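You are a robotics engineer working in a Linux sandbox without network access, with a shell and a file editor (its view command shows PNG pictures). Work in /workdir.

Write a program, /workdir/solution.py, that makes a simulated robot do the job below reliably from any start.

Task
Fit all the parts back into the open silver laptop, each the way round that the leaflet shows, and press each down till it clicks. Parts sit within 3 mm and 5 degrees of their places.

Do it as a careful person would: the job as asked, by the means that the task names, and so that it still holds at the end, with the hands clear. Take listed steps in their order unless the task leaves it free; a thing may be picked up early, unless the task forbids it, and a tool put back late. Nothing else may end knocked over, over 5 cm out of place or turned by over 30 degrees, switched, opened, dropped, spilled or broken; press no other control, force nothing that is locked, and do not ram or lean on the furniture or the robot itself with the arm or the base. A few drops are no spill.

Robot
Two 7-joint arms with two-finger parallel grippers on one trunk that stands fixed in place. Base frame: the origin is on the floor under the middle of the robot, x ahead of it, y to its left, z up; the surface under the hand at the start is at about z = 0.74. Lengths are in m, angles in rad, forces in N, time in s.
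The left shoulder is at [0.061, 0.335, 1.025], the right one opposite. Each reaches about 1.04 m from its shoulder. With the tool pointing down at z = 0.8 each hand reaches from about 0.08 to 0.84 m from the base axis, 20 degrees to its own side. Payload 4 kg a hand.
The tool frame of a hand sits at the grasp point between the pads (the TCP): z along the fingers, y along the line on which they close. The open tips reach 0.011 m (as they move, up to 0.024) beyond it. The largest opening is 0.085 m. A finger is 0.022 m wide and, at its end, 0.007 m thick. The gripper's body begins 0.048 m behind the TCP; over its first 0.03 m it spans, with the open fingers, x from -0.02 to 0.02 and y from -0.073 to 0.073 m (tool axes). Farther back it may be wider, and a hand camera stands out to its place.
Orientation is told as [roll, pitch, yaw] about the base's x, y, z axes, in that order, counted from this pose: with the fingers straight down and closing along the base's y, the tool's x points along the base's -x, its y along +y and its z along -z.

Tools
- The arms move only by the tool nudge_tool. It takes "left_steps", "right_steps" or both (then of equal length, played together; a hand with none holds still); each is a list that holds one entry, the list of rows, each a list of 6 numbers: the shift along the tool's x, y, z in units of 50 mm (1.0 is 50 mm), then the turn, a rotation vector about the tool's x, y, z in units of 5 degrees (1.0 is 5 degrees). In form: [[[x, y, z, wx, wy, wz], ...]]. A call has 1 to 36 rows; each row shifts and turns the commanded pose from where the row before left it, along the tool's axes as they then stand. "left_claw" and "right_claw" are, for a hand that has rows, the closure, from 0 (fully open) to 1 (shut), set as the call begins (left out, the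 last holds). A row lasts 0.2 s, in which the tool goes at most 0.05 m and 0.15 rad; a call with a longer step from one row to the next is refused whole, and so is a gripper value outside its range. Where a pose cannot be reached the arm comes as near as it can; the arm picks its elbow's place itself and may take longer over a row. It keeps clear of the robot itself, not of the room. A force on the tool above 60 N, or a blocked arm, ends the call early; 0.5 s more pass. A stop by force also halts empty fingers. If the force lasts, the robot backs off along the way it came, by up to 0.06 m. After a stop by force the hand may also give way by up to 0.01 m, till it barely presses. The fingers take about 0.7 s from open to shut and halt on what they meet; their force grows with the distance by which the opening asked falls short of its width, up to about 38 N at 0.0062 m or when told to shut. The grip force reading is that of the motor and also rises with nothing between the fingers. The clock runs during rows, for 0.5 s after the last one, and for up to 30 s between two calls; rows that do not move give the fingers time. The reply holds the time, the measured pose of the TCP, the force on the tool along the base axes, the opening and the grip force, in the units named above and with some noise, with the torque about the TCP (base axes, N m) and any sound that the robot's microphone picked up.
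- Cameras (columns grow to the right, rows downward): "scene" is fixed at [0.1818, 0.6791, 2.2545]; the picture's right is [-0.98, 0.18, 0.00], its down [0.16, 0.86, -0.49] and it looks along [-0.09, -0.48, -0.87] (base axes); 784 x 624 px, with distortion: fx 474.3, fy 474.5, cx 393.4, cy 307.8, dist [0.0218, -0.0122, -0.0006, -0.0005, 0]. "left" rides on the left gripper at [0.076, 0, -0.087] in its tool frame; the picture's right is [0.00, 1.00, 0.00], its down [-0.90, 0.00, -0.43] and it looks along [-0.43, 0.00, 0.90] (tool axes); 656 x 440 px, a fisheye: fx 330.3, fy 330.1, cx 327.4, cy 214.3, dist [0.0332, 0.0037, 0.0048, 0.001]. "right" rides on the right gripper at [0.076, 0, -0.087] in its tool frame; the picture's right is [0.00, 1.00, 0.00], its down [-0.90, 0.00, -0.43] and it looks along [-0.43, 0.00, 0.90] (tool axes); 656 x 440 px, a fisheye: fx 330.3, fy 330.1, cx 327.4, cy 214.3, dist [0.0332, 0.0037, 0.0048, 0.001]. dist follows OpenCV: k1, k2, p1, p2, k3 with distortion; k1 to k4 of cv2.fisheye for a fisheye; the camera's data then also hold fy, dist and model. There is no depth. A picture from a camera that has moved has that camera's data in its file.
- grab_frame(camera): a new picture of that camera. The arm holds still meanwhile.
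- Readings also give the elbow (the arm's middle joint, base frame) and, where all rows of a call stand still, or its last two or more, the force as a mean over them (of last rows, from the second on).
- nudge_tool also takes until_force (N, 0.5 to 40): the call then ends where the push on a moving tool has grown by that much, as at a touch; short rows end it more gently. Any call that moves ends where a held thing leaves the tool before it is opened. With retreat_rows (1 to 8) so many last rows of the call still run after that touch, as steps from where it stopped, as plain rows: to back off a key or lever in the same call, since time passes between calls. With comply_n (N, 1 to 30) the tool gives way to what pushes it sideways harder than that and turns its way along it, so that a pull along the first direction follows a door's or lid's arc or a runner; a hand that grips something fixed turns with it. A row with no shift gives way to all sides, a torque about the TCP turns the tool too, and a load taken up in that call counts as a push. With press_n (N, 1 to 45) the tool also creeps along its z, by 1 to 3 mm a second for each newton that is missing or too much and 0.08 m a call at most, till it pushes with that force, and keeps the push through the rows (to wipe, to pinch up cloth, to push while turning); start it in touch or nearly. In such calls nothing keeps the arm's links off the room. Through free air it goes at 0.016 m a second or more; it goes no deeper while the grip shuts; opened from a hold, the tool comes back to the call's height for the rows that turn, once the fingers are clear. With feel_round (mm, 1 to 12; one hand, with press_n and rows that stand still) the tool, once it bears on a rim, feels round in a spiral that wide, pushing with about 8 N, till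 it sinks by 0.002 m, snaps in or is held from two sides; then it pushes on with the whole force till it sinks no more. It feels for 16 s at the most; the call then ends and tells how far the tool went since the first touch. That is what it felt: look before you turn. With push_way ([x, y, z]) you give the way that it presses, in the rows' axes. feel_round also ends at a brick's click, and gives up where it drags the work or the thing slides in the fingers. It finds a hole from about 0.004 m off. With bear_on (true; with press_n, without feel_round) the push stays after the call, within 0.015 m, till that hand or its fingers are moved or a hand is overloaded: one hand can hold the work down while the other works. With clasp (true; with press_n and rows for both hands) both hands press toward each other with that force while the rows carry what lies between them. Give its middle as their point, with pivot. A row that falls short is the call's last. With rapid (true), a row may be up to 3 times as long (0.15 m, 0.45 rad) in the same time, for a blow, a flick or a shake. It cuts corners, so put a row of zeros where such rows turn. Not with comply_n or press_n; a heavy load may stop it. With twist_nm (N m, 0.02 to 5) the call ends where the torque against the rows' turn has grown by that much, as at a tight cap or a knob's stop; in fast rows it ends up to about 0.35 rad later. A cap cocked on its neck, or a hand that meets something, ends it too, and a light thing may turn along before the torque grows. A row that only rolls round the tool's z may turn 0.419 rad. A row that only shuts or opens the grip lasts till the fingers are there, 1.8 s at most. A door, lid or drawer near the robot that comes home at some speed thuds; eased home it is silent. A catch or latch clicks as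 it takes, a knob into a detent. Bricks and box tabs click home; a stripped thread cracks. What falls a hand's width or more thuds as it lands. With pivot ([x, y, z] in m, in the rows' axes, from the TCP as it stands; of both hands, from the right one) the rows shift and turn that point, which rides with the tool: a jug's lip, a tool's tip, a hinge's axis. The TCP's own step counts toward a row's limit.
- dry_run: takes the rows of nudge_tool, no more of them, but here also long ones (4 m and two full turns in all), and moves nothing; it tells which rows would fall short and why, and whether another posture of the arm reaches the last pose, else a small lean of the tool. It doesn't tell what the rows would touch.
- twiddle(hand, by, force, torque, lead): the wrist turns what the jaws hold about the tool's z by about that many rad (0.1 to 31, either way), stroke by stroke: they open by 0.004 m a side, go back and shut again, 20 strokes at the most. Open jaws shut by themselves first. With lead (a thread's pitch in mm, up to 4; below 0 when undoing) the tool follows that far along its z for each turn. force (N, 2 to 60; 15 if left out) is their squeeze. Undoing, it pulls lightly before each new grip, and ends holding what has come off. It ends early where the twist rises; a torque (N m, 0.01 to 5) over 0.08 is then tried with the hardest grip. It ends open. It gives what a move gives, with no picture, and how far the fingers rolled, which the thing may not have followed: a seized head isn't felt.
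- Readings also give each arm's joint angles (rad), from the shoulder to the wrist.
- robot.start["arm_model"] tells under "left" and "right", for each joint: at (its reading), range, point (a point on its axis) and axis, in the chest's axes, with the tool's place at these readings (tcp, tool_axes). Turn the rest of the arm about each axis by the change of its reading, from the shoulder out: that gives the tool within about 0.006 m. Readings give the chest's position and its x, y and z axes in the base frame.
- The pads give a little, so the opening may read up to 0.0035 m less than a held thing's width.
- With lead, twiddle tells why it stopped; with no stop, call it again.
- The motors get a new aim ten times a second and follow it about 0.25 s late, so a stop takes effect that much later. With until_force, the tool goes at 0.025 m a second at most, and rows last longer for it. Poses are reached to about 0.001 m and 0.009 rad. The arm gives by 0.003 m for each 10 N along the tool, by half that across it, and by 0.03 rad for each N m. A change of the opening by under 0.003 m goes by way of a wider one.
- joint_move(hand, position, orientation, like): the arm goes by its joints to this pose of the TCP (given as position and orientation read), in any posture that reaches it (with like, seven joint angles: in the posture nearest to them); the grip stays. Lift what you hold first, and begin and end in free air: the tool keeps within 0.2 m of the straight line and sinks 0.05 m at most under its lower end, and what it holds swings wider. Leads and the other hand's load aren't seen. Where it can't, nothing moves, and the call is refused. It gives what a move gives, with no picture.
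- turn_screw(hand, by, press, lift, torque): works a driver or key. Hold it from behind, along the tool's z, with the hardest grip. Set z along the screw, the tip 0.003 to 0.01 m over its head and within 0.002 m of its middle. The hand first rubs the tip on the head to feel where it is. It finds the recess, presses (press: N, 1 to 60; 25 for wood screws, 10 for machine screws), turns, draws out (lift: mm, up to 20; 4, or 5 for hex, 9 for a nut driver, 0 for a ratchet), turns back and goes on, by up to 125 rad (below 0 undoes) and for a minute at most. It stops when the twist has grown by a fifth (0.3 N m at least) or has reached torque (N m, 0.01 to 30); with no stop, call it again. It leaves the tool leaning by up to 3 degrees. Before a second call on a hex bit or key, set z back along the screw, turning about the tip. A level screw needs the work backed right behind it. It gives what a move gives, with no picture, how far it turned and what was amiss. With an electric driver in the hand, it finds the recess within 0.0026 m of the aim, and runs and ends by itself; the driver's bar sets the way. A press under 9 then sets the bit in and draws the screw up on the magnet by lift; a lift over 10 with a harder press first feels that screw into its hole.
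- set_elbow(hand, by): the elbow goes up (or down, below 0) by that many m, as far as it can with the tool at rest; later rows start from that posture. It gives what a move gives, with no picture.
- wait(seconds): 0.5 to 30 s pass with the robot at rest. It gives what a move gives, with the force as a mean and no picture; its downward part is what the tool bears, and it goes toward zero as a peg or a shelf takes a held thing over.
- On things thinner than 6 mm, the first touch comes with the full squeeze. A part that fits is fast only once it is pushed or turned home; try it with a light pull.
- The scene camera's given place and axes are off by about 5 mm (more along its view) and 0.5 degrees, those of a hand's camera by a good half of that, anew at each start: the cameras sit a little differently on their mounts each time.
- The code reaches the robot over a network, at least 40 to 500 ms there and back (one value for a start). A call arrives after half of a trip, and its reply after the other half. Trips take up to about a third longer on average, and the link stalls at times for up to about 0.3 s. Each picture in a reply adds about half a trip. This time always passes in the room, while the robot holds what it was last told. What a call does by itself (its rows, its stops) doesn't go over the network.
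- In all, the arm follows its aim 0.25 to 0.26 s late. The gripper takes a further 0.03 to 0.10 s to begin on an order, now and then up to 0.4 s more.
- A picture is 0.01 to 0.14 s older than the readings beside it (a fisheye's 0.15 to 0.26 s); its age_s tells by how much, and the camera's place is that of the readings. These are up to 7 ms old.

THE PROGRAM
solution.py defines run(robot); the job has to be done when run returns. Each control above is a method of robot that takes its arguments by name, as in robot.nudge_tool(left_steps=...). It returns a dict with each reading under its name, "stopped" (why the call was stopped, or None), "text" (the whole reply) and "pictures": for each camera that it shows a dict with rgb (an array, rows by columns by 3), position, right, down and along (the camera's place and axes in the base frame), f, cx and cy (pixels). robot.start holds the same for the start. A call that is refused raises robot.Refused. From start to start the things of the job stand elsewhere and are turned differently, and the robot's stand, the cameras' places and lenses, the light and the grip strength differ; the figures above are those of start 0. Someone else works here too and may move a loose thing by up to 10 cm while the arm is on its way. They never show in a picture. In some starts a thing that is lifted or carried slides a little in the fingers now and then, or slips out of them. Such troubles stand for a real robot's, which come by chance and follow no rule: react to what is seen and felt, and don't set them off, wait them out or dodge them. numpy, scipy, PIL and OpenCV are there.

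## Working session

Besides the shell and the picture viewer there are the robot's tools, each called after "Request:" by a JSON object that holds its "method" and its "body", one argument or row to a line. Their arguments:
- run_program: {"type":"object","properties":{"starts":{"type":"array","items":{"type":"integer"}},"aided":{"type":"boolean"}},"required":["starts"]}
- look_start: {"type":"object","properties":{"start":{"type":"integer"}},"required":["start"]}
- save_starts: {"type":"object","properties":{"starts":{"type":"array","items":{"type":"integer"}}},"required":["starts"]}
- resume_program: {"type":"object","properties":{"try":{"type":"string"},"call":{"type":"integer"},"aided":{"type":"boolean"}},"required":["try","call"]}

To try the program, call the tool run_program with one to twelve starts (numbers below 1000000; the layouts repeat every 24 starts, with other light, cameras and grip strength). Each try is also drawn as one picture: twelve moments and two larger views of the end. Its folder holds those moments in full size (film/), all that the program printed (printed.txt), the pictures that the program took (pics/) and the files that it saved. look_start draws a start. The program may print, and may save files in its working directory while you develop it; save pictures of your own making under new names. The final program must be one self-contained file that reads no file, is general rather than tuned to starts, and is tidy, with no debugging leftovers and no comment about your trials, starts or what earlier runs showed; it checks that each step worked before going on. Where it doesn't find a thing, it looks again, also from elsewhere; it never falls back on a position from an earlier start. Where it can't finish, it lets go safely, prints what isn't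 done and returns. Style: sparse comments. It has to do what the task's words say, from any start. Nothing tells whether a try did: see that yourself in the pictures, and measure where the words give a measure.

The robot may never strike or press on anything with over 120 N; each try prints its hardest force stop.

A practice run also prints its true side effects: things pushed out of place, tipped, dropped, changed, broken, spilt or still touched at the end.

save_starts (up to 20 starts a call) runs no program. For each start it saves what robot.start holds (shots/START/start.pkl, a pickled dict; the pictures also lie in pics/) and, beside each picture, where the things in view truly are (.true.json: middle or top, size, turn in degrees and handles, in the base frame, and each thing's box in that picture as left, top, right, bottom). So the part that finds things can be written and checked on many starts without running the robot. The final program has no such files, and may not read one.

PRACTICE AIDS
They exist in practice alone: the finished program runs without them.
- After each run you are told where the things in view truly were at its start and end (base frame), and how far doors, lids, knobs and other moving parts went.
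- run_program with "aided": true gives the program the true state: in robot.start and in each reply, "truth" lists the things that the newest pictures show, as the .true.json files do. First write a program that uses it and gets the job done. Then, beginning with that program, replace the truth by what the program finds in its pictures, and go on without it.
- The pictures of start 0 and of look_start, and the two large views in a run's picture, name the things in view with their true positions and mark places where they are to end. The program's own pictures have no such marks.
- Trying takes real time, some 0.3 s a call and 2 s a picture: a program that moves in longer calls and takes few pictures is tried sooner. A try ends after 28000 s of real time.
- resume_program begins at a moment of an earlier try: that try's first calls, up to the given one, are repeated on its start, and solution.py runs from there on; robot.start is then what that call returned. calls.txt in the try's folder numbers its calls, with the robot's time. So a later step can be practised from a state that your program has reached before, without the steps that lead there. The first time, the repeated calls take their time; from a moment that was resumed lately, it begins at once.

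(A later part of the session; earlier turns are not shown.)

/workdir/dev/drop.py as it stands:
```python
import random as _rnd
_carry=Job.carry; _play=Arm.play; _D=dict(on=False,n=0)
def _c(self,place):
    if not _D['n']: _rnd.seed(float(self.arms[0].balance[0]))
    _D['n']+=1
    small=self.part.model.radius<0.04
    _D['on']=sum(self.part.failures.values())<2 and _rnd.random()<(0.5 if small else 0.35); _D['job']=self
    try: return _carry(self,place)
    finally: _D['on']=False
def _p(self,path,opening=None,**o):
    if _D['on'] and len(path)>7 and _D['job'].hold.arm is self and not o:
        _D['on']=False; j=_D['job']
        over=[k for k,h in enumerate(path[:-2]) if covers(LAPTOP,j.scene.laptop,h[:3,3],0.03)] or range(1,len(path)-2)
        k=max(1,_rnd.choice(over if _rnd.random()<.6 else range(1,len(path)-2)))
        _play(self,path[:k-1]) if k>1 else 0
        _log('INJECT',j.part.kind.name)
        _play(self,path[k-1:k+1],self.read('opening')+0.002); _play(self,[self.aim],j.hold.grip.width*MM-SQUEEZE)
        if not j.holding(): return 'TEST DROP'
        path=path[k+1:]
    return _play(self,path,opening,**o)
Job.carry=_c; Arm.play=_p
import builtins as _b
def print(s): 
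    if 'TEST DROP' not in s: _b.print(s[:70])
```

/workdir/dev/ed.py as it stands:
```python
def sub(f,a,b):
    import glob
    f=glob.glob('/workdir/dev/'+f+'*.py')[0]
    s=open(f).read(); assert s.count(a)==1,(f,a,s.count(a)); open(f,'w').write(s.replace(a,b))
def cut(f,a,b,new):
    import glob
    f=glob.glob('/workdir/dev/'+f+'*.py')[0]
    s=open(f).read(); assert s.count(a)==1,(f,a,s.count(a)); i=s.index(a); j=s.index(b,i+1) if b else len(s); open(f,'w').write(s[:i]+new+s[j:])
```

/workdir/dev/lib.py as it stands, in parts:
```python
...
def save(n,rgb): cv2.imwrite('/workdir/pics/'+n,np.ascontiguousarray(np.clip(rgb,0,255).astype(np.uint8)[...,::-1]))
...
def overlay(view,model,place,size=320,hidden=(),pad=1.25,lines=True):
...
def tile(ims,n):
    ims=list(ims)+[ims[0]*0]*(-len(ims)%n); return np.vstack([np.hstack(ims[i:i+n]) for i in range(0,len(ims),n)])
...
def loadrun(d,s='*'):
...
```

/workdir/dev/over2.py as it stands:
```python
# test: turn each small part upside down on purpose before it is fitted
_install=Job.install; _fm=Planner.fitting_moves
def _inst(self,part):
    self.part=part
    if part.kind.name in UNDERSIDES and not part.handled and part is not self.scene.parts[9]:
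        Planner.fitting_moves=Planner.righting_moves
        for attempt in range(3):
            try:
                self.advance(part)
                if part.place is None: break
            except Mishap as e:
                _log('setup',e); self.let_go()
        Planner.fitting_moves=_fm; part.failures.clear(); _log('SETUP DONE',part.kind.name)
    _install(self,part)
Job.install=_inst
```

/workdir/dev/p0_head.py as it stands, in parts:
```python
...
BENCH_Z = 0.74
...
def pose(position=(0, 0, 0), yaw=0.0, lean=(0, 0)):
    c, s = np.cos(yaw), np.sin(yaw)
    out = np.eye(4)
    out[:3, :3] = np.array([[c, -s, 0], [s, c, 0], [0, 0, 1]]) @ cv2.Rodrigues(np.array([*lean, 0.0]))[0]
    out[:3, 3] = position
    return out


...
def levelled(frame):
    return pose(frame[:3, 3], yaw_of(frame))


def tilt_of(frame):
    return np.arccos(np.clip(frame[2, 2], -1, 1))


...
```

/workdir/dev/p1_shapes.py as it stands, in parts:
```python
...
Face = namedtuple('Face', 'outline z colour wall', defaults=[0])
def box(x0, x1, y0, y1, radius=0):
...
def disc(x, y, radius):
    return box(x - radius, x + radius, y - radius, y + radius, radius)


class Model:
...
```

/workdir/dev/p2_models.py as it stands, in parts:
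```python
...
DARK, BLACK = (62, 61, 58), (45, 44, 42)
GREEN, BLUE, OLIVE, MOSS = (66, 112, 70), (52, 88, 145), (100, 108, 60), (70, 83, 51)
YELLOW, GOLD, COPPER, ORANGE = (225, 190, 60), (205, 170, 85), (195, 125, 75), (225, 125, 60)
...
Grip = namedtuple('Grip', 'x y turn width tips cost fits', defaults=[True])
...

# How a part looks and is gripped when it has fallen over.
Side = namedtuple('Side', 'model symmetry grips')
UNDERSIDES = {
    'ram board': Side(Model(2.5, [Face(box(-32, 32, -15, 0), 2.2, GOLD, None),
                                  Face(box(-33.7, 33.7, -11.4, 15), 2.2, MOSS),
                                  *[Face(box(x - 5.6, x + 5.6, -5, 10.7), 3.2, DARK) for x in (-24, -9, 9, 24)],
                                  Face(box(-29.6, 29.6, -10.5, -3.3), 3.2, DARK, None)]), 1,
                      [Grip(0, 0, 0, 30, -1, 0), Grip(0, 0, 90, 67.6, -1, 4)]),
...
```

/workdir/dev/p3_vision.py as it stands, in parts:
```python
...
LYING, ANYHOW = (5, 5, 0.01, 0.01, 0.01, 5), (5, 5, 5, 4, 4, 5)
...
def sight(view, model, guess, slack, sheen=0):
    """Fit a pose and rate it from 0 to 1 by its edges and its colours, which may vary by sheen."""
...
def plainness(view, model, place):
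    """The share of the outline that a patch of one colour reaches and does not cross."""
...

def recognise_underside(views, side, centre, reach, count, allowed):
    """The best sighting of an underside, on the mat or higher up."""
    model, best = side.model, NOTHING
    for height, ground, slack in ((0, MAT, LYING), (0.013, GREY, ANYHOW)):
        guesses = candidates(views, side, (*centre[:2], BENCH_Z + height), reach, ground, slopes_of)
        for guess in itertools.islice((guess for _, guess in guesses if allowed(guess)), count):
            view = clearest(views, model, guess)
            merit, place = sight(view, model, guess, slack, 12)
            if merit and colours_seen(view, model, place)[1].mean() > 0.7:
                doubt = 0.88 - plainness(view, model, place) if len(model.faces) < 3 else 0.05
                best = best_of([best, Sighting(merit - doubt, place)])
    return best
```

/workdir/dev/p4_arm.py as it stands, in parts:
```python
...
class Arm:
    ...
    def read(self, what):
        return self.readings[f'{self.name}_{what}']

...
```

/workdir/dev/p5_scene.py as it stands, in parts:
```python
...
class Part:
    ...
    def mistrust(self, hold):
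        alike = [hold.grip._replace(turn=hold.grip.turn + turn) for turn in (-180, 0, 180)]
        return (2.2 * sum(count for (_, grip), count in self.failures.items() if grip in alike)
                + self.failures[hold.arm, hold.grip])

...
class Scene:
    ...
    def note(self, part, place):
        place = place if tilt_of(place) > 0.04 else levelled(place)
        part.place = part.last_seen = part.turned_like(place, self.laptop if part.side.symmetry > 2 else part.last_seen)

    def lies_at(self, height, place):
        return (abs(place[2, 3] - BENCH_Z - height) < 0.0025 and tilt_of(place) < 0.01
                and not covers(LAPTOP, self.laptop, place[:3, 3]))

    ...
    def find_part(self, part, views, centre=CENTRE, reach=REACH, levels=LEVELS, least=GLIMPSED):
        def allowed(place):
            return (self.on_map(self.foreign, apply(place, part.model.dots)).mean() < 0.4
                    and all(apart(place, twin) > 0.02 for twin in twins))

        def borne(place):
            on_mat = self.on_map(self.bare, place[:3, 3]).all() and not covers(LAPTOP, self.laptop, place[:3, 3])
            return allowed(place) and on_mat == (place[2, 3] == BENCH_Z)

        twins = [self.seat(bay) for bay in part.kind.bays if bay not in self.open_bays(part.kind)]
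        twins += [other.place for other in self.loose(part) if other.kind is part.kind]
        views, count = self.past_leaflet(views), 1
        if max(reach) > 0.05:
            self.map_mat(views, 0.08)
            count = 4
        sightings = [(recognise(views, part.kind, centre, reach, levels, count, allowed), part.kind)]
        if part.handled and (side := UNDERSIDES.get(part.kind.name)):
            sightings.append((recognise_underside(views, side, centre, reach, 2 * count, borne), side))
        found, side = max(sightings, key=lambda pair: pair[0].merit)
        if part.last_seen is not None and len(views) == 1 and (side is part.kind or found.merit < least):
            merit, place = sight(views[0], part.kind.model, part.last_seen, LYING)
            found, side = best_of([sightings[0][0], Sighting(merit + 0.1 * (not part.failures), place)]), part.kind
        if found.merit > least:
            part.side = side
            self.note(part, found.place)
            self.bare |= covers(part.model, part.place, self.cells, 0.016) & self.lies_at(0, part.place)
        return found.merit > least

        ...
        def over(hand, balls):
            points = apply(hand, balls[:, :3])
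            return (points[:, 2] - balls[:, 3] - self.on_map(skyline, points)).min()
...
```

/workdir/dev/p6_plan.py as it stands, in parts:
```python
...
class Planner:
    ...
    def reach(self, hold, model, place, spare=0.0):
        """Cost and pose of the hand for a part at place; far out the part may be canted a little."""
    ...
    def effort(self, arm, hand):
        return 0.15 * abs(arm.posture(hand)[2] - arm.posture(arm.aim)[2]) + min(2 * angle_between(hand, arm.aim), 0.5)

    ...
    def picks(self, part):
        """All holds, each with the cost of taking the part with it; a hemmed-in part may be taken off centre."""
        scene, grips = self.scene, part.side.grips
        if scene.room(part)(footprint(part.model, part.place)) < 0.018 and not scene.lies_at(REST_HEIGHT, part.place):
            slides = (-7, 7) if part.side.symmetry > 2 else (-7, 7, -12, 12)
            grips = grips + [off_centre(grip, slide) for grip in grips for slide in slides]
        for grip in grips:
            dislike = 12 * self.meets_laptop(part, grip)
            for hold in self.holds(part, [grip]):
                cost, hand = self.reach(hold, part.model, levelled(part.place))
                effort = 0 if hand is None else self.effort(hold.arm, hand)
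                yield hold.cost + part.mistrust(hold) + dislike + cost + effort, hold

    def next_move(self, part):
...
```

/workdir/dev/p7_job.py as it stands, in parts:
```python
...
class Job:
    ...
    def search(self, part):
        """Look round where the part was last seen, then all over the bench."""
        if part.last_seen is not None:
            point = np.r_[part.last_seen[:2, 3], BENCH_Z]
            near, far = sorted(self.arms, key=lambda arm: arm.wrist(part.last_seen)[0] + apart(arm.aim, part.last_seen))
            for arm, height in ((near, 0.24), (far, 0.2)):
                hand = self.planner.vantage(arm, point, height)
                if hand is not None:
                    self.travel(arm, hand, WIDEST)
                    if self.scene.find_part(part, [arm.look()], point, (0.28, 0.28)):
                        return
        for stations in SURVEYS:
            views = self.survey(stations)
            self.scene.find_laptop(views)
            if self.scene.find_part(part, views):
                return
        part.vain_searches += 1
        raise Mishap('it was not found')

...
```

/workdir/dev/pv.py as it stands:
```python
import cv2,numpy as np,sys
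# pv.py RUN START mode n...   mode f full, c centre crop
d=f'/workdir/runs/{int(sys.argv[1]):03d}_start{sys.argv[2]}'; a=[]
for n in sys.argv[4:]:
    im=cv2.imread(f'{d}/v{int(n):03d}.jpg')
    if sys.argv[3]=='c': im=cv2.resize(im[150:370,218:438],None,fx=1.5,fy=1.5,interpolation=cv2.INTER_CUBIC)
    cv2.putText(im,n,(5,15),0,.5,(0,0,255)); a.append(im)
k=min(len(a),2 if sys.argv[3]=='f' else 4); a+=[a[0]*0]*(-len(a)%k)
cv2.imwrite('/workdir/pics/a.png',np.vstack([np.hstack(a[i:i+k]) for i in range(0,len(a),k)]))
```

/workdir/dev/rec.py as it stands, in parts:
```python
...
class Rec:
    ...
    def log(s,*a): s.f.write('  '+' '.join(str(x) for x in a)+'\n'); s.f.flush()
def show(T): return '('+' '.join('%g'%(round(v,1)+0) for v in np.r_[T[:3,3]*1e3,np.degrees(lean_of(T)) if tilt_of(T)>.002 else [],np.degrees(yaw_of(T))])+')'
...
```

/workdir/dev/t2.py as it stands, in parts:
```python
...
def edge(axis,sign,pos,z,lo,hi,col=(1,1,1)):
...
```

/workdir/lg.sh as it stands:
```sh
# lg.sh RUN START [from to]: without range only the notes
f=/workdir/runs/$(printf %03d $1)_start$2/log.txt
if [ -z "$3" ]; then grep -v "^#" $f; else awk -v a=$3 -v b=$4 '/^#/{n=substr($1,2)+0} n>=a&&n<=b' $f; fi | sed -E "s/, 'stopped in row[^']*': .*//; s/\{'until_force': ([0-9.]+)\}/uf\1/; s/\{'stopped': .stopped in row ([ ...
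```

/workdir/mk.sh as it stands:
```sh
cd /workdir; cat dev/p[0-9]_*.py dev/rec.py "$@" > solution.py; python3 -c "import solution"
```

Request:
{"method": "run_program", "body": {
  "starts": [2401,2409],
  "aided": true
}}

```text
start 2401: the program ran to its end; ended at 715 s after 318 calls; force stops 0; side effects: none; picture: runs/026_start2401/film.png
truly, at the start (base frame, m): silver laptop middle [0.521, 0.025, 0.75], turned -179.0 degrees; blower fan middle [0.443, 0.204, 0.745], turned 31.0 degrees; copper heat pipe middle [0.613, 0.259, 0.744], turned -90.0 degrees; laptop ram board middle [0.501, -0.242, 0.756], turned -113.0 degrees; wifi module middle [0.587, -0.259, 0.756], turned -113.0 degrees; yellow clock cell middle [0.568, -0.303, 0.757], turned -113.0 degrees; slim disk middle [0.724, -0.387, 0.744], turned 4.0 degrees; blue port board middle [0.471, -0.316, 0.758], turned -113.0 degrees; charging board middle [0.548, -0.349, 0.76], turned -113.0 degrees; flat battery middle [0.778, 0.268, 0.745], turned -91.0 degrees; laptop speaker middle [0.557, 0.395, 0.745], turned -84.0 degrees; laptop speaker middle [0.325, 0.227, 0.745], turned 4.0 degrees; pink parts rest middle [0.523, -0.286, 0.747], turned -113.0 degrees
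truly, at the end (base frame, m): silver laptop middle [0.521, 0.025, 0.75], turned -179.0 degrees; blower fan middle [0.632, 0.103, 0.756], turned -179.0 degrees; copper heat pipe middle [0.609, 0.079, 0.759], turned -179.0 degrees; laptop ram board middle [0.56, 0.0, 0.759], turned -178.0 degrees; wifi module middle [0.474, 0.086, 0.757], turned -178.0 degrees; yellow clock cell middle [0.428, 0.088, 0.756], turned 43.0 degrees; slim disk middle [0.442, 0.016, 0.756], turned -179.0 degrees; blue port board middle [0.373, 0.079, 0.758], turned -179.0 degrees; charging board middle [0.373, 0.003, 0.76], turned -179.0 degrees; flat battery middle [0.523, -0.054, 0.756], turned -179.0 degrees; laptop speaker middle [0.391, -0.063, 0.756], turned 1.0 degrees; laptop speaker middle [0.655, -0.059, 0.756], turned 1.0 degrees; cooler fan middle [0.523, 0.638, 0.753], turned -90.0 degrees; finned heat sink middle [0.543, 0.54, 0.763], turned -90.0 degrees; power module middle [0.543, 0.462, 0.766], turned -90.0 degrees; processor middle [0.603, 0.65, 0.756], turned -90.0 degrees
port board: the fingers did not close on it as they should
All parts have clicked home.

start 2409: the program ran to its end; ended at 825 s after 330 calls; force stops 0; side effects: none; picture: runs/026_start2409/film.png
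truly, at the start (base frame, m): silver laptop middle [0.527, -0.04, 0.75], turned -167.0 degrees; blower fan middle [0.476, 0.322, 0.745], turned -164.0 degrees; copper heat pipe middle [0.637, 0.233, 0.744], turned -100.0 degrees; laptop ram board middle [0.42, -0.274, 0.756], turned -94.0 degrees; wifi module middle [0.507, -0.262, 0.756], turned -94.0 degrees; yellow clock cell middle [0.503, -0.31, 0.757], turned -94.0 degrees; slim disk middle [0.6, -0.273, 0.744], turned -64.0 degrees; blue port board middle [0.416, -0.354, 0.758], turned -94.0 degrees; charging board middle [0.5, -0.36, 0.76], turned -94.0 degrees; flat battery middle [0.808, 0.284, 0.745], turned -147.0 degrees; laptop speaker middle [0.5, 0.198, 0.745], turned -108.0 degrees; laptop speaker middle [0.403, 0.213, 0.745], turned 165.0 degrees; pink parts rest middle [0.455, -0.308, 0.747], turned -94.0 degrees; power module middle [0.543, 0.412, 0.766], turned -90.0 degrees; red ram stick middle [0.685, 0.408, 0.763], turned -90.0 degrees; finned heat sink middle [0.543, 0.49, 0.763], turned -90.0 degrees
truly, at the end (base frame, m): silver laptop middle [0.527, -0.04, 0.75], turned -167.0 degrees; blower fan middle [0.619, 0.06, 0.756], turned -167.0 degrees; copper heat pipe middle [0.601, 0.031, 0.759], turned -167.0 degrees; laptop ram board middle [0.57, -0.057, 0.759], turned -166.0 degrees; wifi module middle [0.468, 0.01, 0.757], turned -167.0 degrees; yellow clock cell middle [0.423, 0.002, 0.756], turned -131.0 degrees; slim disk middle [0.451, -0.066, 0.756], turned -167.0 degrees; blue port board middle [0.371, -0.019, 0.758], turned -167.0 degrees; charging board middle [0.386, -0.093, 0.76], turned -167.0 degrees; flat battery middle [0.545, -0.117, 0.756], turned -167.0 degrees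; laptop speaker middle [0.675, -0.094, 0.756], turned -167.0 degrees; laptop speaker middle [0.418, -0.153, 0.756], turned -167.0 degrees; cooler fan middle [0.523, 0.588, 0.753], turned -90.0 degrees; finned heat sink middle [0.543, 0.49, 0.763], turned -90.0 degrees; processor middle [0.603, 0.6, 0.756], turned -90.0 degrees; power module middle [0.543, 0.412, 0.766], turned -90.0 degrees
charging board: stopped in row 8 (right hand): the held thing left the tool; the commanded pose is now the measured one
port board: the fingers did not close on it as they should
All parts have clicked home.
```

```bash
cd /workdir; for s in 2401 2409; do echo $s; W=130 sh lg.sh 26 $s | awk '/SETUP DONE/{on=1} /install/{on=0} on' | grep "==\|!!\|grasp w"; done; sh lg.sh 26 2401 0 999 | grep -B12 "did not close" | cut -c1-170;  sh lg.sh 26 2409 0 999 | grep -B9 "did not close" | cut -c1-170; sh mk.sh dev/drop.py
```

```text
2401
  == fan insert right cost 1.2 w=56 frame (0.4 0 24.5 0 4 0) to (631.5 103.9 750.7 -178.7)
  grasp w=0.0561 (0.7 0 24.8 0 4 0)
  == ram board insert right cost 4.5 w=30 frame (2.2 0 23.4 0 12 0) to (559.9 -0.7 756.8 -178.7)
  grasp w=0.0302 (2.2 0 23.6 0 12 0)
  == clock cell insert left cost 0.5 w=20.4 frame (0 0 25.2 -90) to (428.1 87.3 752.8 -178.8)
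  grasp w=0.021 (0 0.2 25 -90)
  == wifi module insert left cost 2.5 w=21.2 frame (0 1 24.7 -90) to (474 86.6 754.6 -178.8)
  grasp w=0.0213 (0 1.4 25.3 -90)
  == charging board insert right cost 0.3 w=16.5 frame (4.2 0 29.3 -90) to (372.6 2.2 753.6 -178.7)
  grasp w=0.0166 (4.2 -0.3 30 -90)
  == port board insert left cost 2.2 w=17 frame (6.5 0 28.7 90) to (372.8 78.8 753.6 -178.8)
  !! grasp the fingers did not close on it as they should
  == port board insert right cost 0.6 w=36 frame (6.5 0 26 0) to (372.8 78.8 753.6 -178.8)
  grasp w=0.0357 (6.6 0 25.8 0)
  == disk insert right cost 3.8 w=78 frame (0 0 17 -90) to (441.7 15.7 751.5 -178.8)
  grasp w=0.0786 (0 0.3 17.3 -90)
  == speaker insert right cost 0.0 w=22 frame (0 0 26.6 180) to (654.8 -57.7 750.6 1.2)
  grasp w=0.0221 (0.1 0 26.5 180)
2409
  == fan insert left cost 0.1 w=56 frame (0 0 23.7 90) to (619.5 58.8 750.7 -167.1)
  grasp w=0.0561 (0 0.2 23.6 90)
  == ram board insert right cost 5.5 w=30 frame (-2.2 0 23.4 0 -12 0) to (570 -56.9 756.8 -167.2)
  grasp w=0.03 (-2.8 0 23.8 0 -12 0)
  == clock cell insert left cost 0.5 w=20.4 frame (0 0 25.2 -90) to (423.2 1.4 752.8 -167.2)
  grasp w=0.0206 (0 -0.4 25.2 -90)
  == wifi module insert right cost 2.2 w=21.2 frame (0 1 24.7 -90) to (468.5 10.2 754.6 -167.1)
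  grasp w=0.0212 (0 0.6 24.9 -90)
  == charging board insert right cost 0.1 w=16.5 frame (4.2 0 29.3 -90) to (385.9 -92.8 753.6 -167.1)
  grasp w=0.0166 (4.2 0 29.7 -90)
  !! advance stopped in row 8 (right hand): the held thing left the tool
  == charging board insert left cost 1.9 w=13.2 frame (4.2 0 29.4 180) to (385.9 -92.8 753.6 -167.1)
  grasp w=0.013 (3.7 0 30 180)
  == port board insert right cost 2.2 w=17 frame (6.5 0 28.7 90) to (371.5 -18.2 753.6 -167.1)
  !! grasp the fingers did not close on it as they should
  == port board shift right cost 4.0 w=17 frame (6.5 -7 28.7 90) to (680 -200 740 156.8)
  == port board insert right cost 0.7 w=36 frame (6.5 0 26 0) to (371.5 -18.2 753.6 -167.1)
  grasp w=0.0361 (6.7 0 25.3 0)
  == disk insert right cost 3.8 w=78 frame (0 0 17 -90) to (450.9 -65.9 751.5 -167)
  grasp w=0.0785 (0 0.1 16.4 -90)
  == speaker insert left cost 0.1 w=22 frame (0 0 26.6 0) to (417.6 -153.5 750.6 -167)
  grasp w=0.022 (-0.4 0 26.8 0)
  == port board insert left cost 2.2 w=17 frame (6.5 0 28.7 90) to (372.8 78.8 753.6 -178.8)
#206 r n=29 d=[145.9,687.2,-87.2]  p=[295.2,-629.8,977.9] o=[-0.003,0.005,-3.1] F=[-0.74,0.03,0.26] w=0.0853 g=0.1 
#207 l n=18 d=[489.7,68.3,158.4] {'claw': 0.659} p=[442.7,168.8,822.6] o=[-0.002,0.0,0.856] F=[-0.1,-0.51,-0.08] w=0.0285 g=0.1 
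#208 grab left 
#208 creep (0.3 0.5 0.1 0.1)
  see port board r=0.02 0.89 (440.9 177.9 740 -40.9) T(441 178 740 -41 t0)
  recognise_underside 0.00 False
#209 l n=15 d=[0.9,1.2,50.3] uf5 p=[442.3,171.3,770.6] o=[-0.002,0.0,0.857] F=[0.1,0.2,1.2] w=0.0285 g=0.1 
#210 l n=1 d=[-2.3,-0.8,0.1] uf5 p=[444.3,172.2,770.6] o=[-0.002,0.0,0.857] F=[0.0,-0.7,-0.3] w=0.0285 g=0.1 
#211 l n=2 d=[0.0,0.0,0.0] {'claw': 0.871} p=[444.5,172.2,771.9] o=[-0.004,0.0,0.852] F=[-0.53,0.13,2.73] w=0.0108 g=0.0 
#212 l n=3 d=[0.0,0.0,0.0] {'claw': 0.659} p=[444.6,172.0,771.3] o=[-0.004,0.0,0.852] F=[0.0,-0.43,0.65] w=0.0288 g=0.1 
#213 l n=3 d=[0.0,0.0,-25.0]  p=[446.0,171.6,796.9] o=[-0.004,-0.001,0.852] F=[-0.3,-0.6,0.3] w=0.0288 g=0.1 
  !! grasp the fingers did not close on it as they should
#212 grab right 
#212 creep (0.1 0.3 0 0)
  see port board r=0.02 0.91 (652.3 -168.6 740 156.6) T(652 -168 740 157 t0)
  recognise_underside 0.00 False
#213 r n=15 d=[1.2,-0.5,50.0] uf5 p=[648.2,-163.7,771.0] o=[0.002,-0.004,-1.976] F=[0.1,-0.2,0.5] w=0.0293 g=0.1 
#214 r n=1 d=[-1.4,-0.6,0.2] uf5 p=[647.7,-166.0,770.7] o=[0.002,-0.002,-1.976] F=[-0.1,0.7,-0.1] w=0.0293 g=0.2 
#215 r n=2 d=[0.0,0.0,0.0] {'claw': 0.871} p=[647.6,-165.9,770.7] o=[0.002,-0.002,-1.976] F=[0.08,-0.05,0.03] w=0.0113 g=0.1 
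#216 r n=3 d=[0.0,0.0,0.0] {'claw': 0.659} p=[647.6,-165.9,770.7] o=[0.002,-0.002,-1.976] F=[0.16,0.19,-0.09] w=0.0291 g=0.1 
#217 r n=3 d=[0.0,0.0,-25.0]  p=[645.9,-165.9,795.2] o=[0.003,-0.002,-1.976] F=[0.7,0.5,-0.2] w=0.0291 g=0.0 
  !! grasp the fingers did not close on it as they should
```

```bash
cd /workdir/dev; python3 - <<'EOF'
from ed import *
sub('p5','''        place = place if tilt_of(place) > 0.04 else levelled(place)
''','''        place = place if tilt_of(place) > 0.04 else levelled(place)
        if self.lies_at(0, place):
            place[2, 3] = BENCH_Z
''')
EOF
cd ..; sh mk.sh dev/drop.py
```

```text
(no output)
```

Request:
{"method": "run_program", "body": {
  "starts": [2404,2418,2421,1203,1205,1212],
  "aided": true
}}

```text
start 2404: the program ran to its end; ended at 750 s after 360 calls; force stops 0; side effects: none; picture: runs/027_start2404/film.png
truly, at the start (base frame, m): silver laptop middle [0.641, 0.055, 0.75], turned -87.0 degrees; blower fan middle [0.412, -0.004, 0.745], turned -85.0 degrees; copper heat pipe middle [0.611, 0.405, 0.744], turned -75.0 degrees; laptop ram board middle [0.548, -0.219, 0.756], turned -116.0 degrees; wifi module middle [0.634, -0.241, 0.756], turned -116.0 degrees; yellow clock cell middle [0.613, -0.284, 0.757], turned -116.0 degrees; slim disk middle [0.759, -0.307, 0.744], turned -64.0 degrees; blue port board middle [0.515, -0.292, 0.758], turned -116.0 degrees; charging board middle [0.591, -0.329, 0.76], turned -116.0 degrees; flat battery middle [0.795, 0.42, 0.745], turned -40.0 degrees; laptop speaker middle [0.32, 0.374, 0.745], turned 131.0 degrees; laptop speaker middle [0.436, 0.258, 0.745], turned 45.0 degrees; pink parts rest middle [0.569, -0.265, 0.747], turned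 -116.0 degrees; power module middle [0.543, 0.562, 0.766], turned -90.0 degrees; red ram stick middle [0.685, 0.558, 0.763], turned -90.0 degrees; red ram stick middle [0.685, 0.6, 0.763], turned -90.0 degrees
truly, at the end (base frame, m): silver laptop middle [0.641, 0.055, 0.75], turned -87.0 degrees; blower fan middle [0.56, 0.163, 0.756], turned -87.0 degrees; copper heat pipe middle [0.585, 0.141, 0.759], turned -87.0 degrees; laptop ram board middle [0.665, 0.094, 0.759], turned -87.0 degrees; wifi module middle [0.581, 0.006, 0.757], turned -87.0 degrees; yellow clock cell middle [0.581, -0.04, 0.756], turned -115.0 degrees; slim disk middle [0.652, -0.024, 0.756], turned -87.0 degrees; blue port board middle [0.592, -0.094, 0.758], turned -87.0 degrees; charging board middle [0.668, -0.093, 0.76], turned -87.0 degrees; flat battery middle [0.72, 0.059, 0.756], turned -87.0 degrees; laptop speaker middle [0.733, -0.073, 0.756], turned 93.0 degrees; laptop speaker middle [0.721, 0.191, 0.756], turned 92.0 degrees; finned heat sink middle [0.543, 0.64, 0.763], turned -90.0 degrees; power module middle [0.543, 0.562, 0.766], turned -90.0 degrees; cooler fan middle [0.523, 0.738, 0.753], turned -90.0 degrees; processor middle [0.603, 0.75, 0.756], turned -90.0 degrees
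fan: it was not seen clearly
heat pipe: the fingers did not close on it as they should
All parts have clicked home.

start 2418: the program ran to its end; ended at 629 s after 292 calls; force stops 0; side effects: none; picture: runs/027_start2418/film.png
truly, at the start (base frame, m): silver laptop middle [0.564, 0.023, 0.75], turned 176.0 degrees; blower fan middle [0.579, 0.226, 0.745], turned -86.0 degrees; copper heat pipe middle [0.603, 0.394, 0.744], turned -73.0 degrees; laptop ram board middle [0.448, -0.229, 0.756], turned -56.0 degrees; wifi module middle [0.51, -0.166, 0.756], turned -56.0 degrees; yellow clock cell middle [0.536, -0.206, 0.757], turned -56.0 degrees; slim disk middle [0.767, -0.235, 0.744], turned -24.0 degrees; blue port board middle [0.494, -0.294, 0.758], turned -56.0 degrees; charging board middle [0.564, -0.248, 0.76], turned -56.0 degrees; flat battery middle [0.742, 0.391, 0.745], turned -86.0 degrees; laptop speaker middle [0.447, 0.286, 0.745], turned 61.0 degrees; laptop speaker middle [0.855, 0.372, 0.745], turned 147.0 degrees; pink parts rest middle [0.498, -0.234, 0.747], turned -56.0 degrees; power module middle [0.543, 0.562, 0.766], turned -90.0 degrees; leaflet middle [0.892, 0.084, 0.873], turned -89.0 degrees
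truly, at the end (base frame, m): silver laptop middle [0.563, 0.024, 0.75], turned 176.0 degrees; blower fan middle [0.681, 0.091, 0.756], turned 176.0 degrees; copper heat pipe middle [0.655, 0.069, 0.759], turned 176.0 degrees; laptop ram board middle [0.599, -0.005, 0.759], turned 176.0 degrees; wifi module middle [0.522, 0.089, 0.757], turned 175.0 degrees; yellow clock cell middle [0.476, 0.094, 0.756], turned -55.0 degrees; slim disk middle [0.483, 0.022, 0.756], turned 176.0 degrees; blue port board middle [0.421, 0.09, 0.758], turned 176.0 degrees; charging board middle [0.413, 0.015, 0.76], turned 175.0 degrees; flat battery middle [0.558, -0.055, 0.756], turned 176.0 degrees; laptop speaker middle [0.425, -0.052, 0.756], turned -4.0 degrees; laptop speaker middle [0.689, -0.072, 0.756], turned 176.0 degrees; finned heat sink middle [0.543, 0.64, 0.763], turned -90.0 degrees; power module middle [0.543, 0.562, 0.766], turned -90.0 degrees; cooler fan middle [0.523, 0.738, 0.753], turned -90.0 degrees; processor middle [0.603, 0.75, 0.756], turned -90.0 degrees
All parts have clicked home.

start 2421: the program ran to its end; ended at 698 s after 340 calls; force stops 0; side effects: none; picture: runs/027_start2421/film.png
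truly, at the start (base frame, m): silver laptop middle [0.585, -0.028, 0.75], turned -89.0 degrees; blower fan middle [0.812, 0.262, 0.745], turned -8.0 degrees; copper heat pipe middle [0.627, 0.303, 0.744], turned -103.0 degrees; laptop ram board middle [0.527, -0.303, 0.756], turned -110.0 degrees; wifi module middle [0.614, -0.316, 0.756], turned -110.0 degrees; yellow clock cell middle [0.598, -0.361, 0.757], turned -110.0 degrees; slim disk middle [0.726, -0.406, 0.744], turned 55.0 degrees; blue port board middle [0.502, -0.379, 0.758], turned -110.0 degrees; charging board middle [0.581, -0.408, 0.76], turned -110.0 degrees; flat battery middle [0.447, 0.304, 0.745], turned 1.0 degrees; laptop speaker middle [0.376, -0.036, 0.745], turned 122.0 degrees; laptop speaker middle [0.558, 0.18, 0.745], turned -160.0 degrees; pink parts rest middle [0.552, -0.346, 0.747], turned -110.0 degrees
truly, at the end (base frame, m): silver laptop middle [0.586, -0.028, 0.75], turned -89.0 degrees; blower fan middle [0.507, 0.083, 0.756], turned -89.0 degrees; copper heat pipe middle [0.532, 0.06, 0.759], turned -89.0 degrees; laptop ram board middle [0.611, 0.011, 0.759], turned -89.0 degrees; wifi module middle [0.524, -0.075, 0.757], turned -88.0 degrees; yellow clock cell middle [0.523, -0.121, 0.756], turned -18.0 degrees; slim disk middle [0.595, -0.108, 0.756], turned -89.0 degrees; blue port board middle [0.532, -0.176, 0.758], turned -89.0 degrees; charging board middle [0.608, -0.177, 0.76], turned -89.0 degrees; flat battery middle [0.665, -0.026, 0.756], turned -89.0 degrees; laptop speaker middle [0.669, 0.106, 0.756], turned -89.0 degrees; laptop speaker middle [0.674, -0.158, 0.756], turned 91.0 degrees; cooler fan middle [0.523, 0.638, 0.753], turned -90.0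 degrees; processor middle [0.603, 0.65, 0.756], turned -90.0 degrees; black video plug middle [0.625, -0.615, 0.745], turned -90.0 degrees; card rack middle [0.623, 0.562, 0.747], turned -90.0 degrees
speaker: the fingers met something on the way down
All parts have clicked home.

start 1203: the program ran to its end; ended at 528 s after 258 calls; force stops 0; side effects: none; picture: runs/027_start1203/film.png
truly, at the start (base frame, m): silver laptop middle [0.64, 0.031, 0.75], turned -91.0 degrees; blower fan middle [0.395, 0.318, 0.745], turned -42.0 degrees; copper heat pipe middle [0.625, 0.356, 0.744], turned -92.0 degrees; laptop ram board middle [0.536, -0.237, 0.756], turned -83.0 degrees; wifi module middle [0.62, -0.209, 0.756], turned -83.0 degrees; yellow clock cell middle [0.625, -0.257, 0.757], turned -83.0 degrees; slim disk middle [0.731, -0.301, 0.744], turned -82.0 degrees; blue port board middle [0.548, -0.316, 0.758], turned -83.0 degrees; charging board middle [0.631, -0.306, 0.76], turned -83.0 degrees; flat battery middle [0.823, 0.413, 0.745], turned 19.0 degrees; laptop speaker middle [0.455, 0.148, 0.745], turned -105.0 degrees; laptop speaker middle [0.39, 0.154, 0.745], turned -159.0 degrees; pink parts rest middle [0.578, -0.264, 0.747], turned -83.0 degrees; power module middle [0.543, 0.512, 0.766], turned -90.0 degrees; red ram stick middle [0.685, 0.508, 0.763], turned -90.0 degrees; leaflet middle [0.878, 0.037, 0.873], turned -89.0 degrees
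truly, at the end (base frame, m): silver laptop middle [0.64, 0.031, 0.75], turned -91.0 degrees; blower fan middle [0.567, 0.145, 0.756], turned -92.0 degrees; copper heat pipe middle [0.59, 0.121, 0.759], turned -91.0 degrees; laptop ram board middle [0.667, 0.069, 0.759], turned -92.0 degrees; wifi module middle [0.577, -0.013, 0.757], turned -91.0 degrees; yellow clock cell middle [0.574, -0.059, 0.756], turned -85.0 degrees; slim disk middle [0.646, -0.049, 0.756], turned -91.0 degrees; blue port board middle [0.581, -0.114, 0.758], turned -91.0 degrees; charging board middle [0.656, -0.118, 0.76], turned -91.0 degrees; flat battery middle [0.719, 0.029, 0.756], turned -91.0 degrees; laptop speaker middle [0.723, -0.103, 0.756], turned 88.0 degrees; laptop speaker middle [0.729, 0.161, 0.756], turned 88.0 degrees; cooler fan middle [0.523, 0.688, 0.753], turned -90.0 degrees; finned heat sink middle [0.543, 0.59, 0.763], turned -90.0 degrees; power module middle [0.543, 0.512, 0.766], turned -90.0 degrees; processor middle [0.603, 0.7, 0.756], turned -90.0 degrees
All parts have clicked home.

start 1205: the program ran to its end; ended at 604 s after 252 calls; force stops 0; side effects: none; picture: runs/027_start1205/film.png
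truly, at the start (base frame, m): silver laptop middle [0.63, 0.04, 0.75], turned -86.0 degrees; blower fan middle [0.347, 0.236, 0.745], turned -71.0 degrees; copper heat pipe middle [0.648, 0.327, 0.744], turned -103.0 degrees; laptop ram board middle [0.531, -0.228, 0.756], turned -80.0 degrees; wifi module middle [0.612, -0.195, 0.756], turned -80.0 degrees; yellow clock cell middle [0.621, -0.242, 0.757], turned -80.0 degrees; slim disk middle [0.739, -0.314, 0.744], turned 34.0 degrees; blue port board middle [0.546, -0.306, 0.758], turned -80.0 degrees; charging board middle [0.629, -0.292, 0.76], turned -80.0 degrees; flat battery middle [0.866, 0.291, 0.745], turned 170.0 degrees; laptop speaker middle [0.367, 0.045, 0.745], turned -24.0 degrees; laptop speaker middle [0.433, 0.312, 0.745], turned 69.0 degrees; pink parts rest middle [0.574, -0.253, 0.747], turned -80.0 degrees
truly, at the end (base frame, m): silver laptop middle [0.63, 0.04, 0.75], turned -86.0 degrees; blower fan middle [0.546, 0.146, 0.756], turned -86.0 degrees; copper heat pipe middle [0.572, 0.125, 0.759], turned -86.0 degrees; laptop ram board middle [0.653, 0.079, 0.759], turned -86.0 degrees; wifi module middle [0.571, -0.01, 0.757], turned -86.0 degrees; yellow clock cell middle [0.572, -0.056, 0.756], turned -78.0 degrees; slim disk middle [0.643, -0.04, 0.756], turned -86.0 degrees; blue port board middle [0.584, -0.111, 0.758], turned -86.0 degrees; charging board middle [0.66, -0.108, 0.76], turned -86.0 degrees; flat battery middle [0.709, 0.045, 0.756], turned -86.0 degrees; laptop speaker middle [0.707, 0.177, 0.756], turned 94.0 degrees; laptop speaker middle [0.724, -0.086, 0.756], turned 94.0 degrees; cooler fan middle [0.523, 0.688, 0.753], turned -90.0 degrees; finned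 heat sink middle [0.543, 0.59, 0.763], turned -90.0 degrees; power module middle [0.543, 0.512, 0.766], turned -90.0 degrees; processor middle [0.603, 0.7, 0.756], turned -90.0 degrees
charging board: stopped in row 7 (right hand): the held thing left the
All parts have clicked home.

start 1212: the program ran to its end; ended at 679 s after 278 calls; force stops 0; side effects: none; picture: runs/027_start1212/film.png
truly, at the start (base frame, m): silver laptop middle [0.509, -0.011, 0.75], turned 10.0 degrees; blower fan middle [0.558, 0.191, 0.745], turned -116.0 degrees; copper heat pipe middle [0.688, 0.404, 0.744], turned -2.0 degrees; laptop ram board middle [0.684, -0.277, 0.756], turned -98.0 degrees; wifi module middle [0.772, -0.271, 0.756], turned -98.0 degrees; yellow clock cell middle [0.766, -0.318, 0.757], turned -98.0 degrees; slim disk middle [0.742, -0.165, 0.744], turned -87.0 degrees; blue port board middle [0.676, -0.357, 0.758], turned -98.0 degrees; charging board middle [0.759, -0.368, 0.76], turned -98.0 degrees; flat battery middle [0.868, 0.332, 0.745], turned -110.0 degrees; laptop speaker middle [0.781, 0.276, 0.745], turned 95.0 degrees; laptop speaker middle [0.409, 0.24, 0.745], turned -30.0 degrees; pink parts rest middle [0.718, -0.314, 0.747], turned -98.0 degrees; power module middle [0.593, 0.512, 0.766], turned -90.0 degrees
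truly, at the end (base frame, m): silver laptop middle [0.51, -0.011, 0.75], turned 10.0 degrees; blower fan middle [0.412, -0.104, 0.756], turned 10.0 degrees; copper heat pipe middle [0.431, -0.077, 0.759], turned 10.0 degrees; laptop ram board middle [0.468, 0.009, 0.759], turned 10.0 degrees; wifi module middle [0.565, -0.064, 0.757], turned 10.0 degrees; yellow clock cell middle [0.611, -0.058, 0.756], turned -94.0 degrees; slim disk middle [0.587, 0.011, 0.756], turned 10.0 degrees; blue port board middle [0.664, -0.041, 0.758], turned 10.0 degrees; charging board middle [0.653, 0.034, 0.76], turned 10.0 degrees; flat battery middle [0.868, 0.332, 0.745], turned -110.0 degrees; laptop speaker middle [0.646, 0.151, 0.751], turned 21.0 degrees; laptop speaker middle [0.365, 0.052, 0.756], turned 10.0 degrees; cooler fan middle [0.573, 0.688, 0.753], turned -90.0 degrees; finned heat sink middle [0.593, 0.59, 0.763], turned -90.0 degrees; power module middle [0.593, 0.512, 0.766], turned -90.0 degrees; processor middle [0.653, 0.7, 0.756], turned -90.0 degrees
speaker: it was not found
speaker: it was not found
speaker: it was not found
Stopping: the speaker could not be fitted
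Not fitted: speaker, battery
```

```bash
cd /workdir; for s in 2404 2418 2421 1203 1205 1212; do echo $s $(grep INJECT runs/027_start$s/log.txt | awk '{print $2}' | tr '\n' ' '); done; s=1212; n=$(sh lg.sh 27 $s | grep -n "INJECT speaker" | tail -1 | cut -d: -f1); sh lg.sh 27 $s | sed -n "$((n-2)),$((n+8))p"; m=$(grep -n "INJECT speaker" runs/027_start$s/log.txt | tail -1 | cut -d: -f1); g=$(tail -n +$m runs/027_start$s/log.txt | grep grab | head -2 | awk '{print substr($1,2)}'); python3 dev/pv.py 27 $s f $g; sh lg.sh 27 2404 | grep -B16 "not seen clearly" | cut -c1-120
python3 - <<'EOF'
import glob,re,os
from collections import defaultdict
D=set()
for d in sorted(glob.glob('/workdir/runs/0*')):
    if not os.path.exists(d+'/log.txt') or d.split('/')[-1][:3] in('019','020','021','022'): continue
    for l in open(d+'/log.txt'):
        if m:=re.search(r'recognise (.*?) r=',l):
            for t in re.findall(r'T\((\S+) (\S+) (\S+) (\S+) t(\d+)',l):
                if 40<int(t[4]): D.add((os.path.basename(d),m[1],int(t[4])//30*30))
print(*sorted(D),sep='\n')
EOF
```

```text
2404 fan heat heat disk speaker speaker battery
2418 fan clock port port disk speaker
2421 fan fan clock clock wifi disk speaker
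1203 fan heat speaker speaker battery
1205 fan speaker
1212 ram port speaker
  see speaker r=0.02 0.96 (781.6 276.1 740 95.6) T(781 276 740 95 t0)
  grasp w=0.0219 (0.4 0 26.9 180)
  INJECT speaker
  !! advance TEST DROP
  see speaker r=0.28 0.27 (653.6 118.9 753.6 -0.7 -1.1 92.4) T(646 151 740 21 t90)
  recognise_underside 0.33 (451.6 54 753.5 0.1 0.3 9.4)
  see speaker r=0.28 0.33 (672.7 -5.1 740 92.6) T(646 151 740 21 t90)
  recognise_underside 0.54 (634 -33.3 753.8 -0.2 -0.8 106.3)
  fit_laptop 0.97 (509.3 -10.4 740 9.7)
  see speaker r=0.42 0.33 (831.5 276.1 751.9 1.3 1.3 62.1) T(646 151 740 21 t90)
  recognise_underside 0.48 (630.1 -50.9 753.7 0.2 -0.4 100.7)
  grasp w=0.0559 (0 0.9 24 -90)
  INJECT fan
  !! advance TEST DROP
  see fan r=0.28 0.85 (514.3 109.2 752.7 27.1 -0.2 -87.2) T(512 109 740 -87 t27)
  == fan insert left cost 0.5 w=56 frame (0 0 23.7 180) to (560.5 164.2 750.7 -87.7)
  see fan r=0.02 0.91 (514.2 109.4 752.6 26.5 -0.3 -87.2) T(512 109 740 -87 t27)
  triangulate 0.99 (514.3 109.1 753.2 27.3 -0.3 -87.6)
  == fan insert left cost 0.0 w=56 frame (0 0 23.7 180) to (560.5 164.2 750.7 -87.7)
  see fan r=0.02 0.80 (514.2 109.6 752.4 26.1 -0.3 -86.9) T(512 109 740 -87 t27)
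  triangulate 0.99 (514.3 109.1 753.1 27.3 -0.4 -87.5)
  == fan insert left cost 0.0 w=56 frame (0 0 23.7 180) to (560.5 164.2 750.7 -87.7)
  see fan r=0.02 0.88 (514.4 109.2 752.9 27.2 -0.2 -87.5) T(512 109 740 -87 t27)
  triangulate 0.98 (514.3 109.1 753.1 27.3 -0.3 -87.6)
  == fan insert left cost 0.0 w=56 frame (0 0 23.7 180) to (560.5 164.2 750.7 -87.7)
  see fan r=0.02 0.88 (514.3 109.3 753 27.1 -0.2 -87.5) T(512 109 740 -87 t27)
  triangulate 0.98 (514.3 109.1 753.2 27.3 -0.2 -87.5)
  !! advance it was not seen clearly
('018_start2409', 'clock cell', 180)
('018_start2414', 'wifi module', 150)
('018_start2418', 'speaker', 150)
('018_start2421', 'wifi module', 150)
('024_start2404', 'speaker', 180)
('024_start2409', 'speaker', 180)
('024_start2418', 'speaker', 150)
('024_start2418', 'speaker', 180)
('027_start1212', 'speaker', 90)
('027_start2421', 'clock cell', 180)
```

View /workdir/pics/a.png

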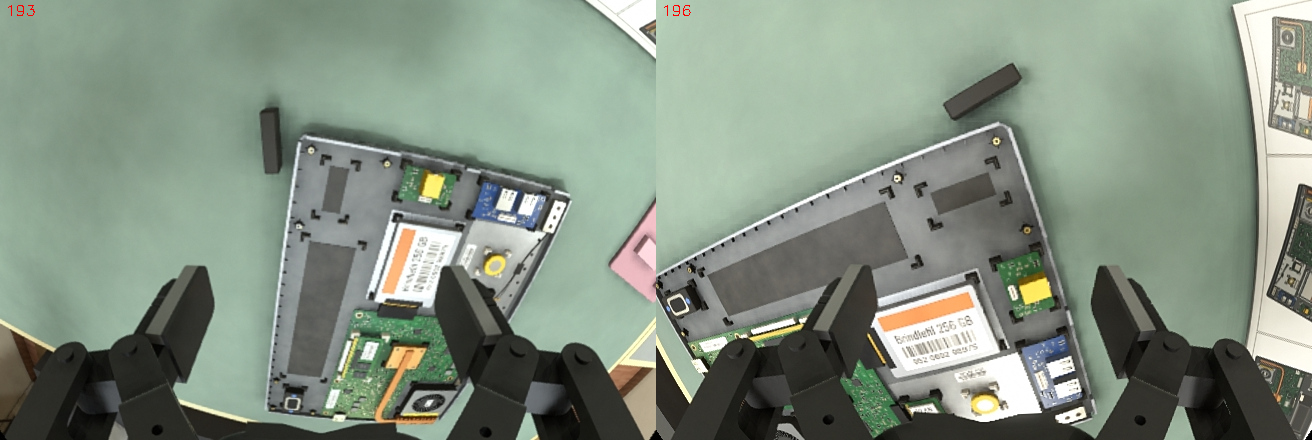

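```bash
cd /workdir/dev; python3 - <<'EOF'
from ed import *
cut('p2',"# How a part looks and is gripped when it has fallen over.",None,'''# How a part looks and is gripped when it has fallen on its face or stands on edge.
Side = namedtuple('Side', 'name model symmetry grips')

WRONG_SIDES = [
    Side('ram board', Model(2.5, [Face(box(-32, 32, -15, 0), 2.2, GOLD, None),
                                  Face(box(-33.7, 33.7, -11.4, 15), 2.2, MOSS),
                                  *[Face(box(x - 5.6, x + 5.6, -5, 10.7), 3.2, DARK) for x in (-24, -9, 9, 24)],
                                  Face(box(-29.6, 29.6, -10.5, -3.3), 3.2, DARK, None)]), 1,
         [Grip(0, 0, 0, 30, -1, 0), Grip(0, 0, 90, 67.6, -1, 4)]),
    Side('clock cell', Model(5.5, [Face(disc(0, 0, 10.2), 5.5, YELLOW, 4.8)], piece=2), 4,
         [Grip(0, 0, turn, 20.4, 1, 0) for turn in (0, 45, 90, 135)]),
    Side('wifi module', Model(3.5, [Face(box(-13.5, 0, -13.5, 13.5), 3.5, GOLD, None),
                                    Face(box(-10.7, 13.5, -15, 15), 3.5, MOSS)], piece=3), 1,
         [Grip(0, 0, 90, 27, 0, 0), Grip(0, 0, 0, 30, 0, 0)]),
    Side('charging board', Model(11, [Face(box(-13, 13, -20, 20), 11, MOSS)], piece=3), 2,
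         [Grip(0, 0, 90, 26, 4, 0), Grip(0, 0, 0, 40, 4, 1)]),
    Side('port board', Model(7.8, [Face(box(-15, 15, -32, 32), 7.8, MOSS)]), 2,
         [Grip(0, 0, 90, 30, 2, 0), Grip(0, 0, 0, 64, 2, 2)]),
    Side('speaker', Model(10, [Face(box(-22, 22, -11, 11), 10, BLACK, 8.5)]), 2,
         [Grip(0, 0, 0, 22, 2.5, 0), Grip(0, 0, 90, 44, 4, 1)]),
    Side('speaker', Model(22, [Face(box(-22, 22, -4.5, 4.5), 22, BLACK, 21.5)], piece=3), 2,
         [Grip(0, 0, 90, 44, 7, 0), Grip(0, 0, 0, 10, 7, 1)]),
]
''')
sub('p5','''        if part.handled and (side := UNDERSIDES.get(part.kind.name)):
            sightings.append((recognise_underside(views, side, centre, reach, 2 * count, borne), side))
''','''        sightings += [(recognise_wrong_side(views, side, centre, reach, 2 * count, borne), side)
                      for side in WRONG_SIDES if part.handled and side.name == part.kind.name]
''')
sub('p3','def recognise_underside(','def recognise_wrong_side(')
sub('p3','The best sighting of an underside,','The best sighting of a part that has fallen over,')
sub('p6','''                effort = 0 if hand is None else self.effort(hold.arm, hand)
                yield hold.cost + part.mistrust(hold) + dislike + cost + effort, hold
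''','''                if hand is not None:
                    cost += self.effort(hold.arm, hand)
                    if tilt_of(part.place) > 0.04:
                        cost += min(self.reach(hold, part.model, part.place)[0], 8)
                yield hold.cost + part.mistrust(hold) + dislike + cost, hold
''')
EOF
sed -i 's/recognise_underside/recognise_wrong_side/g' rec.py t15.py; echo "UNDERSIDES={s.name:s for s in WRONG_SIDES[::-1]}" >> lib.py; sed -i '2i UNDERSIDES={s.name:s for s in WRONG_SIDES[::-1]}' over2.py
cat > t19.py <<'EOF'
exec(open('/workdir/dev/lib.py').read())
import re
side=WRONG_SIDES[-1]; m=side.model; ims=[]
V=loadrun(27,1212); T=pose((.646,.151,.74),np.radians(21))
for n in [k for k in V if 192<k<215]:
    v=V[n]; f=sight(v,m,T,LYING,12)
    if not f.merit: continue
    r=[recognise_wrong_side([v],s,T[:3,3],(.28,.28),8,lambda p:True) for s in WRONG_SIDES[-2:]]
    print(n,'%.2f %.2f'%(f.merit,plainness(v,m,f.place)),show(f.place),'|',*['%.2f %s'%(q.merit,show(q.place).round()) for q in r])
    ims.append(overlay(v,m,f.place,260,pad=2))
save('a.png',tile(ims,4))
EOF
python3 t19.py
```

```text
193 0.71 1.00 [646.75 151.62 740.    -0.     0.    21.13] | 0.50 [633. -42. 740.   0.   0. 101.] 0.92 [652. 151. 753.  -0.  -0.  21.]
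196 0.70 1.00 [646.37 151.23 740.    -0.     0.    20.95] | 0.61 [633. -44. 740.   0.   0. 102.] 0.83 [648. 150. 754.   0.  -1.  21.]
198 0.89 0.97 [646.52 150.75 740.     0.     0.    22.14] | 0.54 [867. -52. 753.  -0.  -0. 147.] 0.85 [ 844. -122.  740.    0.   -0.   94.]
203 0.82 0.97 [645.45 150.04 740.     0.    -0.    21.02] | 0.52 [634. -42. 740.   0.  -0. 101.] 0.87 [645. 150. 740.   0.  -0.  19.]
205 0.84 0.89 [644.89 150.14 740.     0.     0.    20.74] | 0.49 [432.  41. 755.  -0.   0.   9.] 0.94 [644. 150. 740.   0.  -0.  18.]
210 0.92 1.00 [645.44 150.76 740.    -0.    -0.    20.82] | 0.61 [633. -40. 754.  -0.  -0. 101.] 1.00 [645. 151. 740.  -0.  -0.  20.]
212 0.89 0.94 [646.5  151.53 740.    -0.     0.    21.22] | 0.56 [622. 114. 740.  -0.  -0.   9.] 0.74 [378.  10. 740.  -0.   0.   9.]
```

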